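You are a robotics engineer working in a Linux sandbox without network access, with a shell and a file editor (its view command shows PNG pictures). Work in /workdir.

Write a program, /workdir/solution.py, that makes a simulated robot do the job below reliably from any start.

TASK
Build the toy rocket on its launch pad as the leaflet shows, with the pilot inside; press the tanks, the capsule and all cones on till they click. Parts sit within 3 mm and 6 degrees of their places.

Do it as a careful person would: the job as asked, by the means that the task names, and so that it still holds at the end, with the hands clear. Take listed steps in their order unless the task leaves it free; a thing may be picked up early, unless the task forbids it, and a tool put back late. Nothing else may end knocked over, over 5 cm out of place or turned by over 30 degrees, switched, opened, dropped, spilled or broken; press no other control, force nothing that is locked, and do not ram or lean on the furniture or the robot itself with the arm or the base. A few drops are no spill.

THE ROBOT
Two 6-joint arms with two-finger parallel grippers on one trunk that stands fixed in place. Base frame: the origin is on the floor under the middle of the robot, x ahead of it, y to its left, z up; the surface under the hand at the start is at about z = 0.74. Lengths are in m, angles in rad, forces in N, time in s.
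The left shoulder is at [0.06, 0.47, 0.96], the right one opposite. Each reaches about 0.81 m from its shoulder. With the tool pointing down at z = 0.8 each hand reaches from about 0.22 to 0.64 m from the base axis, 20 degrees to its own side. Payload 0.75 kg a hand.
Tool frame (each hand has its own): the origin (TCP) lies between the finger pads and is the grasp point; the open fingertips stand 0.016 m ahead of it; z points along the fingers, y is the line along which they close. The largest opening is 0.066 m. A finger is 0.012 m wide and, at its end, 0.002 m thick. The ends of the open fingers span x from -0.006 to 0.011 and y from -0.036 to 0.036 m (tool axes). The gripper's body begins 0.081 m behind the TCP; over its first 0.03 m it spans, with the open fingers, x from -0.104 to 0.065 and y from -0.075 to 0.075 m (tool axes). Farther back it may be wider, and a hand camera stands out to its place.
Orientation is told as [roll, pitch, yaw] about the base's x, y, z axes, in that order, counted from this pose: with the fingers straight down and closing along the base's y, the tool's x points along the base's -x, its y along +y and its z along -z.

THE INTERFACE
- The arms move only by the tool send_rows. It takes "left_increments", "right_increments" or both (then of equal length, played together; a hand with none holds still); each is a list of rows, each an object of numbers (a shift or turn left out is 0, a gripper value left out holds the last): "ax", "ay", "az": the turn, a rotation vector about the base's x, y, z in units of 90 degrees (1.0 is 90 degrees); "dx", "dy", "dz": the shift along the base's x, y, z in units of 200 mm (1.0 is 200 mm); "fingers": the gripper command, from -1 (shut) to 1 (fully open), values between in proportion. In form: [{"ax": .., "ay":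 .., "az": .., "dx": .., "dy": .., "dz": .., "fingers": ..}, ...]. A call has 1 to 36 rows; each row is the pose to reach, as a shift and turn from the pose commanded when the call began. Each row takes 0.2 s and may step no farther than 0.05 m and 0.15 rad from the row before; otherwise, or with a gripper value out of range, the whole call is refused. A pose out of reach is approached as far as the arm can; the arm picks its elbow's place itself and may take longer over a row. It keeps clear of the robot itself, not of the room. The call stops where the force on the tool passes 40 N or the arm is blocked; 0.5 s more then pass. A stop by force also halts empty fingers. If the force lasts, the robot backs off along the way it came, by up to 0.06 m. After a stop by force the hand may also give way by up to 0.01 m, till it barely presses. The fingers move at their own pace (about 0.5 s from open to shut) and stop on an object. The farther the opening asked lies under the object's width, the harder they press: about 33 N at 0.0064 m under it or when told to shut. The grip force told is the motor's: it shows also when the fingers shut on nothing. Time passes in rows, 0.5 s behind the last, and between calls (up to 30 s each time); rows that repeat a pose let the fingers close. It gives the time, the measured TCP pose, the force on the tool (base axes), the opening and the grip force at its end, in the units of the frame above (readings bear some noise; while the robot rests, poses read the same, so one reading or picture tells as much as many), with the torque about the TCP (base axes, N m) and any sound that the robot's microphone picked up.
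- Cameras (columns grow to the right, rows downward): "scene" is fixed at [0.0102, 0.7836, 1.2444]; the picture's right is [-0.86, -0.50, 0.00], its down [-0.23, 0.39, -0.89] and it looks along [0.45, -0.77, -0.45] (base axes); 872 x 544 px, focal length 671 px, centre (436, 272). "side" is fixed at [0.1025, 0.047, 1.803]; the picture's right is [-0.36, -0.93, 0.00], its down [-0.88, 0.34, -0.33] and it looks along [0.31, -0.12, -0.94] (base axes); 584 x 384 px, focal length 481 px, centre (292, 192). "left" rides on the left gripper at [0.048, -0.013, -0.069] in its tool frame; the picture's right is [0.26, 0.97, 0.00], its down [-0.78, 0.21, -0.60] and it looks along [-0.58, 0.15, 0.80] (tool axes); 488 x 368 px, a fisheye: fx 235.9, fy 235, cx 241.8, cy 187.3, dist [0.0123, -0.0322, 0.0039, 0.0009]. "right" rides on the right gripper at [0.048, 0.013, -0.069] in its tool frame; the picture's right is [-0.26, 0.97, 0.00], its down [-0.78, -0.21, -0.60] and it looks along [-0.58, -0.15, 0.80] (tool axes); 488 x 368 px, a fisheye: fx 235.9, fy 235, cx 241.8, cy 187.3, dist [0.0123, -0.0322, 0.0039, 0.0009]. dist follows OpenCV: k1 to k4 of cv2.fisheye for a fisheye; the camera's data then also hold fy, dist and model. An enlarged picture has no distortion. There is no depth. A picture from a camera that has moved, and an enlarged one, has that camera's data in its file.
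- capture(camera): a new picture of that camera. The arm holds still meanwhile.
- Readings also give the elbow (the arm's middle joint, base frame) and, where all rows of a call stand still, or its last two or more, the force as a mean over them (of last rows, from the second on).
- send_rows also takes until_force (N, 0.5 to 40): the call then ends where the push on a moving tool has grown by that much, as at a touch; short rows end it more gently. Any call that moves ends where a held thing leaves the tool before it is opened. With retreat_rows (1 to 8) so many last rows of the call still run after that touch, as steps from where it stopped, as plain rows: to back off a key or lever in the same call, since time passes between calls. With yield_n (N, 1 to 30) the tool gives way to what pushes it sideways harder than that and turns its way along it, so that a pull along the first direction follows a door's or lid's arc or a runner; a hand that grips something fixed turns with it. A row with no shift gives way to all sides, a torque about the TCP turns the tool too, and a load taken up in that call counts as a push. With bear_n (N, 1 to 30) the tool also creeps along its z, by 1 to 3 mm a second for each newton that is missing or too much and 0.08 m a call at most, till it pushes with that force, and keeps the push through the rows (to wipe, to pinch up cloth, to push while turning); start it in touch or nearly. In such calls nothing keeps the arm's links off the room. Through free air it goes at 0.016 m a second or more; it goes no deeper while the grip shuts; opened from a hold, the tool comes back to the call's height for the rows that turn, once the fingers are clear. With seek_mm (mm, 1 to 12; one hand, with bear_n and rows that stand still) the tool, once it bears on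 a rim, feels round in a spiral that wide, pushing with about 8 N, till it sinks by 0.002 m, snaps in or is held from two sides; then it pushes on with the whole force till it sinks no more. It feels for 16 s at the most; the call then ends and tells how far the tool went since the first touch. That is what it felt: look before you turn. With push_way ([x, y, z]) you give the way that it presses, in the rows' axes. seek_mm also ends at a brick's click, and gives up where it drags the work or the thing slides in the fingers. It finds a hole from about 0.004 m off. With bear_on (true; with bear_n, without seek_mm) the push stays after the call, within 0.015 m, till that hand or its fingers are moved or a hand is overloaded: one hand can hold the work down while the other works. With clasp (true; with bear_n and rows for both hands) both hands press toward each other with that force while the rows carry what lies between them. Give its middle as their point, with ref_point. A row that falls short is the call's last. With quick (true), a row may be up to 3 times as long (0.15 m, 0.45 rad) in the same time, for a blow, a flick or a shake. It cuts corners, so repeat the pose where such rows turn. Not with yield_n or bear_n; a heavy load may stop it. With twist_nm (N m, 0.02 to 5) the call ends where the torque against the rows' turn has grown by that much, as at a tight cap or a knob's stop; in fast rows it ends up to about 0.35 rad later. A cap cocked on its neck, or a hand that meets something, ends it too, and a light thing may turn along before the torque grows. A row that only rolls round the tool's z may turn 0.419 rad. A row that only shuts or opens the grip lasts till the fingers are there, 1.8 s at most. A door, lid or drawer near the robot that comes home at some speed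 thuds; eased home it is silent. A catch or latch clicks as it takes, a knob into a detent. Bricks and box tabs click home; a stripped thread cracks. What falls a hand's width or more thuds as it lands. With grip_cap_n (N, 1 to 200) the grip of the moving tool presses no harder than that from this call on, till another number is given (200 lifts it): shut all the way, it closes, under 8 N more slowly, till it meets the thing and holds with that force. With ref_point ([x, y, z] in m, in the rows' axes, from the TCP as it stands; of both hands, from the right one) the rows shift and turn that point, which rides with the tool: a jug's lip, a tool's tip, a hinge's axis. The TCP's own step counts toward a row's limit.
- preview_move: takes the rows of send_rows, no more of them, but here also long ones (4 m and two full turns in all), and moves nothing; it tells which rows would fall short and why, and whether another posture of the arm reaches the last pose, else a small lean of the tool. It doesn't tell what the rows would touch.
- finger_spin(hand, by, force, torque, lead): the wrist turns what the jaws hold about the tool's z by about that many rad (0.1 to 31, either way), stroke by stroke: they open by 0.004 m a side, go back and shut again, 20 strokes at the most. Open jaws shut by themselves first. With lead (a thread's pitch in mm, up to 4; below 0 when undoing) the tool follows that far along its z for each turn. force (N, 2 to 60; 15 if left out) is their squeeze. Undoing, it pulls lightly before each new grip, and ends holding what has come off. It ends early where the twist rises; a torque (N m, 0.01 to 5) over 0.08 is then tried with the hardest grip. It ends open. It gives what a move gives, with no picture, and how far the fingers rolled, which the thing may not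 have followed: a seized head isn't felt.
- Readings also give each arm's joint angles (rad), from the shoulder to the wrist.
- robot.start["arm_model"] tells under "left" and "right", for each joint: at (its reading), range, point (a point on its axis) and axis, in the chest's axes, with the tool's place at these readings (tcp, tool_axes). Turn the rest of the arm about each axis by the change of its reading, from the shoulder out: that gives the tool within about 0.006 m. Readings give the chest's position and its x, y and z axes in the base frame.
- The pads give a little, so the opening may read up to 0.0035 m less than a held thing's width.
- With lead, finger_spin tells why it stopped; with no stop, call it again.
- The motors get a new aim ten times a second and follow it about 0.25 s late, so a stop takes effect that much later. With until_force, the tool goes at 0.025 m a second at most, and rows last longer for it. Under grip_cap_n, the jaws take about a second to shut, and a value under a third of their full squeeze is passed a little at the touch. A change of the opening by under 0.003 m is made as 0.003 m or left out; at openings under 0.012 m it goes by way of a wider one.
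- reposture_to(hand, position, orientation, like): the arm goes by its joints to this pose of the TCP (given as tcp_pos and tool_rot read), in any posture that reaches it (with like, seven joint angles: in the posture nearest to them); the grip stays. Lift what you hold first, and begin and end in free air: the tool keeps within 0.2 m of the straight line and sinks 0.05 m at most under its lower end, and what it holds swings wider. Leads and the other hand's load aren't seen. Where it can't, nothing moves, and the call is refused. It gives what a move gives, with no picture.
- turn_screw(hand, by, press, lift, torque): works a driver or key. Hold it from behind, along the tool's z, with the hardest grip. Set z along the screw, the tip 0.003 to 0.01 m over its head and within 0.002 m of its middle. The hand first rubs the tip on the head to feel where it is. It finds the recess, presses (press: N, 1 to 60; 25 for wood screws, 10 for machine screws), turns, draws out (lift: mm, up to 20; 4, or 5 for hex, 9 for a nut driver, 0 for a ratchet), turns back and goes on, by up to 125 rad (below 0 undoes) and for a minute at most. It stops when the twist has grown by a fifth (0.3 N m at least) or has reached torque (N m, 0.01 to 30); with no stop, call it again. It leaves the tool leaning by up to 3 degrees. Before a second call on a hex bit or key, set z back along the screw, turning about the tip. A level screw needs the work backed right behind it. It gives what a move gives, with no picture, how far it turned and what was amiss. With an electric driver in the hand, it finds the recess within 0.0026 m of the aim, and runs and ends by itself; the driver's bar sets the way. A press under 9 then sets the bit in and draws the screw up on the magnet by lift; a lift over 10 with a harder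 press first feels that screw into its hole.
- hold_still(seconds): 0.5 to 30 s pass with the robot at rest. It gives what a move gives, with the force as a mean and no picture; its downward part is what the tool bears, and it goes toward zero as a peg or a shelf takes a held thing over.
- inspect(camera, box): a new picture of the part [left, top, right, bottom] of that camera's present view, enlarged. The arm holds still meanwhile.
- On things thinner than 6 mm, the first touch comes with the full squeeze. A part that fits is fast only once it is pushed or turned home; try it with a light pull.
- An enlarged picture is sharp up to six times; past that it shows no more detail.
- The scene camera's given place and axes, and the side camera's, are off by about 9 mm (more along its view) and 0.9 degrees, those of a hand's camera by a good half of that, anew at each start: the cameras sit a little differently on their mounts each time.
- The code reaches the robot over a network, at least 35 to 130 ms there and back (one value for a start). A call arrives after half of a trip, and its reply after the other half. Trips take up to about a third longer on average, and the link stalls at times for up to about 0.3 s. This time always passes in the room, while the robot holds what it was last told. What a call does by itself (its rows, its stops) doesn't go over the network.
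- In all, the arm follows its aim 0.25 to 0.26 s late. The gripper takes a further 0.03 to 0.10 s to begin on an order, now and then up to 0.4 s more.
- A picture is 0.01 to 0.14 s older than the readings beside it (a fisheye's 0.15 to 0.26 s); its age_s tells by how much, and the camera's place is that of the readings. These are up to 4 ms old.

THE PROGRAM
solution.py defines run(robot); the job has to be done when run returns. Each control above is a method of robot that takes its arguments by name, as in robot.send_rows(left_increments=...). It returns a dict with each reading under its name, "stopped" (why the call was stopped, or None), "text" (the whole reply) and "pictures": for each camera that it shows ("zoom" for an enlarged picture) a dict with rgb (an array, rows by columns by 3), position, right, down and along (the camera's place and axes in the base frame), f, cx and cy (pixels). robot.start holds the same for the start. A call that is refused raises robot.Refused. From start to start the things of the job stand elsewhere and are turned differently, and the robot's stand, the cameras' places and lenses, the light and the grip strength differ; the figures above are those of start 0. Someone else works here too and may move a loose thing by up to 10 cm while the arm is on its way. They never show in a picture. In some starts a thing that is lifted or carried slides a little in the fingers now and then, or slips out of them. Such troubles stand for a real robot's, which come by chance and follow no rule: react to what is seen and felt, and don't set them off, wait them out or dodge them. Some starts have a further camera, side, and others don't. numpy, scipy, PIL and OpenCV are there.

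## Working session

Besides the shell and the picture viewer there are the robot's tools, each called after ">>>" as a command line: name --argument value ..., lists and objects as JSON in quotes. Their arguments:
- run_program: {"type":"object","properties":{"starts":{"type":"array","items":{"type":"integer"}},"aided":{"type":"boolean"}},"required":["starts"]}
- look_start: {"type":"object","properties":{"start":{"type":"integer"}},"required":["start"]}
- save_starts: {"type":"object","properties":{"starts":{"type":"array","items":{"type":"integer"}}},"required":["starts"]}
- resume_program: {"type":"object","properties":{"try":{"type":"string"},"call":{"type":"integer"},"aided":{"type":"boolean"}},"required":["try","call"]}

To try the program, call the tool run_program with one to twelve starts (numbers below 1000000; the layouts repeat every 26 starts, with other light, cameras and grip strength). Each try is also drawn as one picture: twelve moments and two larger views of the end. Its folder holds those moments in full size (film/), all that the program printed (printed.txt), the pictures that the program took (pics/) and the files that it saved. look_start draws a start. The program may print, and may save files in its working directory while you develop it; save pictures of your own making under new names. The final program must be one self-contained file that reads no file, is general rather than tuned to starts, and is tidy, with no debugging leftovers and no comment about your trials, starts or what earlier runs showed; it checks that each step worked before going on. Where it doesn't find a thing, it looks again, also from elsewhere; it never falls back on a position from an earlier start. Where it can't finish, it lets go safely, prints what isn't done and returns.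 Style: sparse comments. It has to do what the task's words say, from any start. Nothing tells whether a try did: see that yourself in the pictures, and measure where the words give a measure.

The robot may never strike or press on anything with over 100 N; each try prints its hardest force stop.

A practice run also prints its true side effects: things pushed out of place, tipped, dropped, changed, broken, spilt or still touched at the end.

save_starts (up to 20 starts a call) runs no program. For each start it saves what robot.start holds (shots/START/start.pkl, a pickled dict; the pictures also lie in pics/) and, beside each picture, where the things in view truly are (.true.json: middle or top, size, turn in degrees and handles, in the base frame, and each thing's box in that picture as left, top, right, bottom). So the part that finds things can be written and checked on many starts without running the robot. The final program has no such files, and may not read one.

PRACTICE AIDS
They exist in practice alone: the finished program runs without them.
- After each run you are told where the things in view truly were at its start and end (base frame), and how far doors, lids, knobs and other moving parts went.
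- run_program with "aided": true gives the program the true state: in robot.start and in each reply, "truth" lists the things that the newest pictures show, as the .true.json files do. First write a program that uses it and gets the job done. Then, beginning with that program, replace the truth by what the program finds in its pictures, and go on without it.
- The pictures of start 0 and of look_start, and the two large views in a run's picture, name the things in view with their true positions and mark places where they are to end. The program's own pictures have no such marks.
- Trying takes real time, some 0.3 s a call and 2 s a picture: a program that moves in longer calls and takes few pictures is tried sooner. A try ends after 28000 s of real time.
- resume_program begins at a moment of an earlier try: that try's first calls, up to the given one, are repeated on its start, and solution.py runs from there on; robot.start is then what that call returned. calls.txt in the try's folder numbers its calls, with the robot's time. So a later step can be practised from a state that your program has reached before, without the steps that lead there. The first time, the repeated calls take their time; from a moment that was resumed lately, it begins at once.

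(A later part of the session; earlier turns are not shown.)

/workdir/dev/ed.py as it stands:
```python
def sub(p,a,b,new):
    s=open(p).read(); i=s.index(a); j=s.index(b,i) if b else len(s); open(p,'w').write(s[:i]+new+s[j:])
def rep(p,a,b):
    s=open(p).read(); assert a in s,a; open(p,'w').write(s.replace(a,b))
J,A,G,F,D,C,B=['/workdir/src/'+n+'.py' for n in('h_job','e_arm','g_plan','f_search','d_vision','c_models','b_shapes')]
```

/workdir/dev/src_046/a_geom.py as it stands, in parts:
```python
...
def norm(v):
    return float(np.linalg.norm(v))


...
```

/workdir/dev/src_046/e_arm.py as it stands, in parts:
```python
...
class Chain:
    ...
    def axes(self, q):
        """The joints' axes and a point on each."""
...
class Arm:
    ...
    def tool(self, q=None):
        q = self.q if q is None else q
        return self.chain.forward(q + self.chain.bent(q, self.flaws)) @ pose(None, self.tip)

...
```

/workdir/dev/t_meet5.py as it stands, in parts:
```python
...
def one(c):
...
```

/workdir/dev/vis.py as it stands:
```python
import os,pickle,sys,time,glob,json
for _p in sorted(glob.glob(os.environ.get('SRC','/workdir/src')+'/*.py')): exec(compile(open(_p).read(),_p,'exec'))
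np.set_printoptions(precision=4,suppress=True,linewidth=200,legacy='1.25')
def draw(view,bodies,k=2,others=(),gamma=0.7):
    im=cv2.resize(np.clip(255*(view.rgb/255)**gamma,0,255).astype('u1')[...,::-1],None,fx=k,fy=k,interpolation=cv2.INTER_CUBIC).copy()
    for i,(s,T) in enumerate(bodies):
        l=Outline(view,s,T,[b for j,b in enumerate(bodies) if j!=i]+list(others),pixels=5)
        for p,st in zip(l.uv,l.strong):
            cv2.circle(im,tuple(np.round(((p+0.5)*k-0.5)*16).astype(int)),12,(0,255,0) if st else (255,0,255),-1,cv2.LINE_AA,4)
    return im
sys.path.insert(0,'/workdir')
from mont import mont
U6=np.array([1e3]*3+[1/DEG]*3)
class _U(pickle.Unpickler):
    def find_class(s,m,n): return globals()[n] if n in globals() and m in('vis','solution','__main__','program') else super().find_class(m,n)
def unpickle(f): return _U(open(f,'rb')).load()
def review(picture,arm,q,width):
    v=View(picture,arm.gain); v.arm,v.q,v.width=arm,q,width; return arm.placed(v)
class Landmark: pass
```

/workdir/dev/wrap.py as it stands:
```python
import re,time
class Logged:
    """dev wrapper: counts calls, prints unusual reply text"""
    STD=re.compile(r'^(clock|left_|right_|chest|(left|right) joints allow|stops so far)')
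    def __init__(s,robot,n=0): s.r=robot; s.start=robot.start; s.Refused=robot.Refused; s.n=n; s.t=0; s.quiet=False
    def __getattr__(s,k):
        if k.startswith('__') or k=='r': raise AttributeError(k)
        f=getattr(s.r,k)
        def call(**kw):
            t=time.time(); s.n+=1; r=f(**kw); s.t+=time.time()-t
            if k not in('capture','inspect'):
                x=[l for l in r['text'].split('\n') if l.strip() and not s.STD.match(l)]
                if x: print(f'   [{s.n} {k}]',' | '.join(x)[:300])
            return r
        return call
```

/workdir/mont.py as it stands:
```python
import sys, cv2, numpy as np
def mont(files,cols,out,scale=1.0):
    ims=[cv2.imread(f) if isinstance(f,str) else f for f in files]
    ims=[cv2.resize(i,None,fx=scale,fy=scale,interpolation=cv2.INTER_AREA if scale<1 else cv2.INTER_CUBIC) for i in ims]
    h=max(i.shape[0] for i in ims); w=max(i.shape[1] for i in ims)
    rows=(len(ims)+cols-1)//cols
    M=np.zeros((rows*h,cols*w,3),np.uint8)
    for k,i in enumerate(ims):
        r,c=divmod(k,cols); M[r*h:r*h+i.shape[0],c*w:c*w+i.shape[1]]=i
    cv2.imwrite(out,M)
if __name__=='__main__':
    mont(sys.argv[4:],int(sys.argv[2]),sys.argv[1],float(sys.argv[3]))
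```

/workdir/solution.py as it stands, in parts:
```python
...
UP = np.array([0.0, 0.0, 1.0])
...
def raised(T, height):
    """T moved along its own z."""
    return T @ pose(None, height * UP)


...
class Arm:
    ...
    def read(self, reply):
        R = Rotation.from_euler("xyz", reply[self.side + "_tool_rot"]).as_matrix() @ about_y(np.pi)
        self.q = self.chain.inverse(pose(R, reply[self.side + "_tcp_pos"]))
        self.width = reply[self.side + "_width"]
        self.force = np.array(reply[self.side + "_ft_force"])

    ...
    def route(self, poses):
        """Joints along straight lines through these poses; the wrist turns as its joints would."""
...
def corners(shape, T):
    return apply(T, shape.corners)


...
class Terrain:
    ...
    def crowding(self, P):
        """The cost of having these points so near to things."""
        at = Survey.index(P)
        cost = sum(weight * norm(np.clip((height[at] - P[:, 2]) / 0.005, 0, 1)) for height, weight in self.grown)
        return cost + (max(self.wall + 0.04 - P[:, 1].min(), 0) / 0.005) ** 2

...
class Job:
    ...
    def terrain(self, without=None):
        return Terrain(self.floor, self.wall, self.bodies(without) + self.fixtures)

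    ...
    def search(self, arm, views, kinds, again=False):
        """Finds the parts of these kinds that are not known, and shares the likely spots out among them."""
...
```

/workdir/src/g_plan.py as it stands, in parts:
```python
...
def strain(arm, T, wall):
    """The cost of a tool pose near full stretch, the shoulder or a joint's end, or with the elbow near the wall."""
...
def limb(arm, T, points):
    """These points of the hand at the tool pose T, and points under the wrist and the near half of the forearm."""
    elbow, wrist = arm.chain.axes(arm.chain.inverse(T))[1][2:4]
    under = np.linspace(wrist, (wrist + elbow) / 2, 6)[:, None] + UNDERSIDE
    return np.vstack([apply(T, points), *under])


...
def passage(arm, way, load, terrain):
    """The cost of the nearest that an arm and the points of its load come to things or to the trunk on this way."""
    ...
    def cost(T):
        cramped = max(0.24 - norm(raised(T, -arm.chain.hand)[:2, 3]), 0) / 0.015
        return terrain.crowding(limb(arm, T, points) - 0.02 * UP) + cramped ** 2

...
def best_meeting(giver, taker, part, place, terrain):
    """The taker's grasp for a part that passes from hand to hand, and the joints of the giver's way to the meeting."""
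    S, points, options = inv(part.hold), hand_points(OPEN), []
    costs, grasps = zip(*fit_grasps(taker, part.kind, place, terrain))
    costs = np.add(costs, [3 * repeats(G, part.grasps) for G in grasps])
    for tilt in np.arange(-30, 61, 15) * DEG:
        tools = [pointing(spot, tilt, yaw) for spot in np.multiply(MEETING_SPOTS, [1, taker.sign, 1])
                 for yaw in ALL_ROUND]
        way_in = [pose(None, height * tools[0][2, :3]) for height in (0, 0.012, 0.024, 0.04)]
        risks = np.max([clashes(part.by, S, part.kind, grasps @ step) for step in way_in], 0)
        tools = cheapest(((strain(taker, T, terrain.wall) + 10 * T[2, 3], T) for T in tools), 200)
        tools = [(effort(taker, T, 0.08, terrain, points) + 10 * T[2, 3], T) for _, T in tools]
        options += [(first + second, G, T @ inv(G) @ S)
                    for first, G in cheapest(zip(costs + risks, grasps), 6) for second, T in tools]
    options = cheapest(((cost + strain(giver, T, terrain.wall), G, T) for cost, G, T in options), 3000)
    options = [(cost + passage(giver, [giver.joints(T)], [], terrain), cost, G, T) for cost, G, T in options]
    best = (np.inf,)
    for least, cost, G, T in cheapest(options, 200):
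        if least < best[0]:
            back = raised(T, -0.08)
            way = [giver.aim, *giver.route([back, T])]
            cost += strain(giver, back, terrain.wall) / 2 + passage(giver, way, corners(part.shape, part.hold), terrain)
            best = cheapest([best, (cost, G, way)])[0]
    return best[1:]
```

```bash
cd /workdir/dev; cat > /tmp/y.py <<'E'
import sys; sys.path.insert(0,'/workdir/dev')
import t_meet5 as m
from dbg import *
import vis
_b=vis.best_meeting
def b(giver,taker,part,place,ter):
    G,way=_b(giver,taker,part,place,ter)
    for q in way:
        T=giver.tool(q); ax,pv=giver.chain.axes(q)
        print(q.round(2),T[:3,3].round(2),'elbow',pv[2].round(2),'span',round(norm(pv[3]-giver.chain.shoulder),2),'strain',round(strain(giver,T,ter.wall),1),file=sys.stderr)
    print('wall',ter.wall,file=sys.stderr)
    return G,way
vis.best_meeting=b
print(m.one((('042_start25',577),'pilot',90,130,(.05,-.13))))
print(m.one((('041_start11',650),'nose',112,130,(.05,-.13))))
E
OMP_NUM_THREADS=1 python /tmp/y.py
```

```text
near  68 tt 45 042_start25 pilot     90 right   8s cost 38.1 pick  16 in   21 out   27 taker   49 | at [ 0.3  -0.06  0.9 ] gz  0.12 clash 0.0 strain 1.0/63 0.6 wr 0.37
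near  61 tt 30 041_start11 nose     112 right   6s cost  3.4 pick  27 in   32 out   43 taker   77 | at [ 0.32 -0.05  0.93] gz  0.13 clash 0.0 strain 1.1/16 1.3 wr 0.35[ 0.6  -0.36  2.05 -0.14  1.36  0.66] [ 0.3  -0.33  1.03] elbow [ 0.02 -0.5   1.26] span 0.36 strain 0.1
[ 0.56 -0.29  2.01 -0.05  1.41  0.63] [ 0.3  -0.32  1.02] elbow [ 0.04 -0.49  1.26] span 0.37 strain 0.1
[ 0.52 -0.22  1.96  0.04  1.46  0.6 ] [ 0.3  -0.31  1.02] elbow [ 0.05 -0.47  1.27] span 0.38 strain 0.1
[ 0.49 -0.16  1.92  0.12  1.5   0.58] [ 0.3  -0.3   1.01] elbow [ 0.07 -0.46  1.27] span 0.39 strain 0.1
[ 0.46 -0.09  1.89  0.2   1.55  0.56] [ 0.3  -0.29  1.  ] elbow [ 0.09 -0.46  1.26] span 0.4 strain 0.1
[ 0.44 -0.02  1.86  0.28  1.59  0.56] [ 0.3  -0.29  1.  ] elbow [ 0.11 -0.45  1.26] span 0.41 strain 0.1
[0.42 0.04 1.83 0.36 1.62 0.56] [ 0.31 -0.28  0.99] elbow [ 0.13 -0.44  1.26] span 0.41 strain 0.1
[0.4  0.1  1.81 0.43 1.66 0.56] [ 0.31 -0.27  0.99] elbow [ 0.14 -0.44  1.25] span 0.42 strain 0.1
[0.38 0.16 1.8  0.51 1.68 0.57] [ 0.31 -0.26  0.98] elbow [ 0.16 -0.43  1.25] span 0.42 strain 0.1
[0.36 0.22 1.8  0.59 1.7  0.58] [ 0.31 -0.25  0.97] elbow [ 0.18 -0.43  1.24] span 0.42 strain 0.2
[0.35 0.27 1.8  0.67 1.72 0.59] [ 0.31 -0.24  0.97] elbow [ 0.19 -0.42  1.23] span 0.42 strain 2.5
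[0.34 0.32 1.8  0.75 1.73 0.59] [ 0.31 -0.23  0.96] elbow [ 0.2  -0.42  1.23] span 0.42 strain 20.6
[0.33 0.37 1.81 0.83 1.73 0.6 ] [ 0.31 -0.22  0.95] elbow [ 0.22 -0.42  1.22] span 0.42 strain 43.6
[0.32 0.42 1.83 0.92 1.73 0.6 ] [ 0.31 -0.21  0.95] elbow [ 0.23 -0.41  1.21] span 0.41 strain 59.5
[0.32 0.46 1.86 1.   1.73 0.6 ] [ 0.31 -0.21  0.94] elbow [ 0.24 -0.41  1.2 ] span 0.41 strain 63.0
[0.31 0.5  1.89 1.09 1.72 0.6 ] [ 0.31 -0.2   0.93] elbow [ 0.25 -0.41  1.2 ] span 0.4 strain 54.5
[0.32 0.53 1.92 1.19 1.71 0.59] [ 0.32 -0.19  0.93] elbow [ 0.25 -0.41  1.19] span 0.39 strain 38.5
[0.32 0.57 1.96 1.29 1.7  0.58] [ 0.32 -0.18  0.92] elbow [ 0.26 -0.4   1.18] span 0.39 strain 22.3
[0.34 0.6  2.   1.39 1.69 0.56] [ 0.32 -0.17  0.92] elbow [ 0.27 -0.4   1.17] span 0.38 strain 8.5
[0.35 0.63 2.04 1.5  1.68 0.53] [ 0.32 -0.16  0.91] elbow [ 0.27 -0.39  1.17] span 0.37 strain 0.9
[0.38 0.66 2.08 1.62 1.68 0.51] [ 0.32 -0.15  0.9 ] elbow [ 0.27 -0.39  1.16] span 0.36 strain 0.7
[0.41 0.69 2.13 1.74 1.68 0.48] [ 0.32 -0.14  0.9 ] elbow [ 0.28 -0.38  1.15] span 0.35 strain 0.8
[0.41 0.69 2.13 1.74 1.68 0.48] [ 0.32 -0.14  0.9 ] elbow [ 0.28 -0.38  1.15] span 0.35 strain 0.8
[0.48 0.68 2.11 1.81 1.64 0.5 ] [ 0.31 -0.12  0.9 ] elbow [ 0.27 -0.36  1.16] span 0.35 strain 0.9
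[0.56 0.68 2.08 1.88 1.61 0.51] [ 0.31 -0.09  0.9 ] elbow [ 0.26 -0.35  1.16] span 0.36 strain 1.0
[0.63 0.68 2.05 1.95 1.58 0.54] [ 0.3  -0.07  0.91] elbow [ 0.25 -0.33  1.16] span 0.36 strain 1.0
[0.63 0.68 2.05 1.95 1.58 0.54] [ 0.3  -0.07  0.91] elbow [ 0.25 -0.33  1.16] span 0.36 strain 1.0
wall -0.4724999999999999
[ 0.56 -0.36  2.05 -0.03  1.36  0.63] [ 0.3  -0.33  1.03] elbow [ 0.02 -0.5   1.26] span 0.36 strain 0.1
[ 0.52 -0.28  1.99  0.08  1.41  0.52] [ 0.3  -0.32  1.02] elbow [ 0.04 -0.48  1.26] span 0.38 strain 0.1
[ 0.48 -0.2   1.94  0.18  1.47  0.42] [ 0.3  -0.31  1.02] elbow [ 0.06 -0.47  1.27] span 0.39 strain 0.1
[ 0.44 -0.11  1.89  0.28  1.52  0.34] [ 0.31 -0.29  1.01] elbow [ 0.08 -0.46  1.26] span 0.4 strain 0.0
[ 0.41 -0.04  1.85  0.38  1.57  0.27] [ 0.31 -0.28  1.  ] elbow [ 0.1  -0.45  1.26] span 0.41 strain 0.1
[0.39 0.04 1.82 0.47 1.62 0.2 ] [ 0.31 -0.27  1.  ] elbow [ 0.13 -0.44  1.26] span 0.42 strain 0.1
[0.36 0.12 1.79 0.57 1.65 0.14] [ 0.31 -0.26  0.99] elbow [ 0.15 -0.44  1.25] span 0.42 strain 0.1
[0.35 0.19 1.77 0.66 1.68 0.09] [ 0.31 -0.25  0.98] elbow [ 0.17 -0.43  1.24] span 0.43 strain 0.1
[0.33 0.25 1.76 0.76 1.71 0.03] [ 0.32 -0.24  0.98] elbow [ 0.19 -0.43  1.24] span 0.43 strain 0.1
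[ 0.32  0.31  1.76  0.86  1.72 -0.02] [ 0.32 -0.22  0.97] elbow [ 0.2  -0.42  1.23] span 0.43 strain 0.2
[ 0.31  0.37  1.77  0.96  1.73 -0.08] [ 0.32 -0.21  0.96] elbow [ 0.22 -0.42  1.22] span 0.43 strain 0.2
[ 0.3   0.42  1.79  1.07  1.73 -0.14] [ 0.32 -0.2   0.96] elbow [ 0.23 -0.42  1.21] span 0.42 strain 0.3
[ 0.3   0.47  1.82  1.18  1.73 -0.2 ] [ 0.33 -0.19  0.95] elbow [ 0.24 -0.41  1.2 ] span 0.42 strain 0.4
[ 0.31  0.52  1.85  1.29  1.72 -0.27] [ 0.33 -0.18  0.94] elbow [ 0.25 -0.41  1.19] span 0.41 strain 0.4
[ 0.32  0.56  1.88  1.41  1.71 -0.35] [ 0.33 -0.17  0.94] elbow [ 0.26 -0.41  1.18] span 0.4 strain 0.5
[ 0.33  0.59  1.93  1.54  1.7  -0.44] [ 0.33 -0.15  0.93] elbow [ 0.27 -0.4   1.18] span 0.39 strain 0.6
[ 0.36  0.63  1.97  1.67  1.69 -0.53] [ 0.33 -0.14  0.92] elbow [ 0.27 -0.39  1.17] span 0.38 strain 0.8
[ 0.39  0.66  2.01  1.82  1.69 -0.62] [ 0.34 -0.13  0.92] elbow [ 0.27 -0.38  1.16] span 0.37 strain 0.9
[ 0.39  0.66  2.01  1.82  1.69 -0.62] [ 0.34 -0.13  0.92] elbow [ 0.27 -0.38  1.16] span 0.37 strain 0.9
[ 0.46  0.65  2.    1.88  1.65 -0.61] [ 0.33 -0.11  0.92] elbow [ 0.27 -0.37  1.16] span 0.38 strain 1.0
[ 0.53  0.65  1.97  1.94  1.61 -0.59] [ 0.32 -0.08  0.92] elbow [ 0.26 -0.35  1.16] span 0.38 strain 1.0
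[ 0.6   0.65  1.94  2.    1.58 -0.58] [ 0.31 -0.05  0.93] elbow [ 0.25 -0.34  1.16] span 0.39 strain 1.1
[ 0.6   0.65  1.94  2.    1.58 -0.58] [ 0.31 -0.05  0.93] elbow [ 0.25 -0.34  1.16] span 0.39 strain 1.1
wall -0.6764999999999999
```

```bash
cd /workdir; cat > /tmp/x.py <<'E'
from ed import *
rep(G,'''        return terrain.crowding(limb(arm, T, points) - 0.02 * UP) + cramped ** 2''','''        return terrain.crowding(limb(arm, T, points) - 0.02 * UP) + cramped ** 2 + strain(arm, T, terrain.wall) / 4''')
rep(G,'''            back = raised(T, -0.08)
            way = [giver.aim, *giver.route([back, T])]
            cost += strain(giver, back, terrain.wall) / 2 + passage(giver, way, corners(part.shape, part.hold), terrain)
''','''            way = [giver.aim, *giver.route([raised(T, -0.08), T])]
            cost += passage(giver, way, [corners(part.shape, part.hold)], terrain)
''')
E
cd dev; PYTHONPATH=. python /tmp/x.py; OMP_NUM_THREADS=1 python t_meet5.py > /tmp/new5.txt; awk '{print}' /tmp/new5.txt | cut -c1-170 | awk 'NR%4==0'; python - <<'E'
import re
L=open('/tmp/new5.txt').read().splitlines()
for k in ('near','in','out','taker'): print(k,min(int(re.search(rf'\b{k} +(-?\d+)',l)[1]) for l in L))
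print(sorted(int(re.search(r'strain [\d.]+/(\d+)',l)[1]) for l in L)[-5:])
E
cd ..; echo '{"seed":3,"steps":17,"count":3,"drops":[["oxygen",1],["adapter",2],["capsule",2],["nose",1.5],["cone",1],["pilot",0.5]]}' > dev/drop.json; cp dev/main_slip.py solution.py
```

```text
near  59 tt 30 042_start25 capsule   90 right   9s cost  7.4 pick  28 in   33 out   89 taker   49 | at [0.29 0.03 1.  ] gz  0.36 clash 0.0 strain 1.3/2 0.9 wr 0.40
near  68 tt 45 042_start25 pilot     90 right   9s cost 38.1 pick  16 in   21 out   92 taker   49 | at [ 0.31 -0.05  0.98] gz  0.10 clash 0.0 strain 0.8/7 0.2 wr 0.37
near  61 tt 60 042_start25 capsule  180 right   9s cost  0.9 pick  38 in   25 out   25 taker   49 | at [0.31 0.04 1.  ] gz  0.59 clash 0.0 strain 1.5/5 1.1 wr 0.39
near  59 tt 30 042_start22 capsule   90 right   6s cost  5.1 pick  25 in   30 out   56 taker  260 | at [0.29 0.12 1.08] gz  0.07 clash 2.2 strain 1.1/1 0.9 wr 0.38
near  45 tt 45 042_start22 pilot     90 right   6s cost  2.2 pick  22 in   27 out   58 taker  154 | at [ 0.3  -0.13  0.9 ] gz  0.11 clash 0.0 strain 2.3/2 0.3 wr 0.42
near  61 tt 30 042_start22 capsule  180 right   6s cost  0.5 pick  44 in   20 out   20 taker   77 | at [ 0.31 -0.05  0.93] gz  0.37 clash 0.0 strain 2.1/2 1.7 wr 0.41
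near  59 tt 30 041_start4 capsule   90 right   6s cost  4.2 pick  24 in   29 out   42 taker   23 | at [ 0.29 -0.06  0.93] gz  0.13 clash 0.0 strain 1.2/2 1.2 wr 0.31
near  69 tt 45 041_start4 pilot     90 right   6s cost  2.7 pick  16 in   21 out  132 taker  104 | at [ 0.31 -0.05  0.98] gz  0.09 clash 0.0 strain 1.7/2 0.0 wr 0.42
near  63 tt 30 041_start4 capsule  180 right   6s cost  0.4 pick  39 in   44 out   79 taker  104 | at [ 0.3  -0.06  1.01] gz  0.41 clash 0.0 strain 1.4/2 1.6 wr 0.42
near  59 tt 30 041_start11 capsule   90 right   6s cost  4.0 pick  24 in   29 out   40 taker   22 | at [ 0.29 -0.06  0.92] gz  0.22 clash 0.0 strain 1.4/2 1.2 wr 0.32
near  69 tt 45 041_start11 pilot     90 right   6s cost  4.8 pick  23 in   28 out  138 taker  107 | at [ 0.3  -0.05  0.98] gz -0.03 clash 0.0 strain 0.9/11 0.2 wr 0.38
near  63 tt 60 041_start11 capsule  180 right   5s cost  0.6 pick  45 in   43 out   43 taker  107 | at [0.39 0.04 1.16] gz  0.71 clash 0.0 strain 1.8/2 0.1 wr 0.41
near 45
in 17
out 18
taker 22
[7, 10, 11, 11, 16]
```

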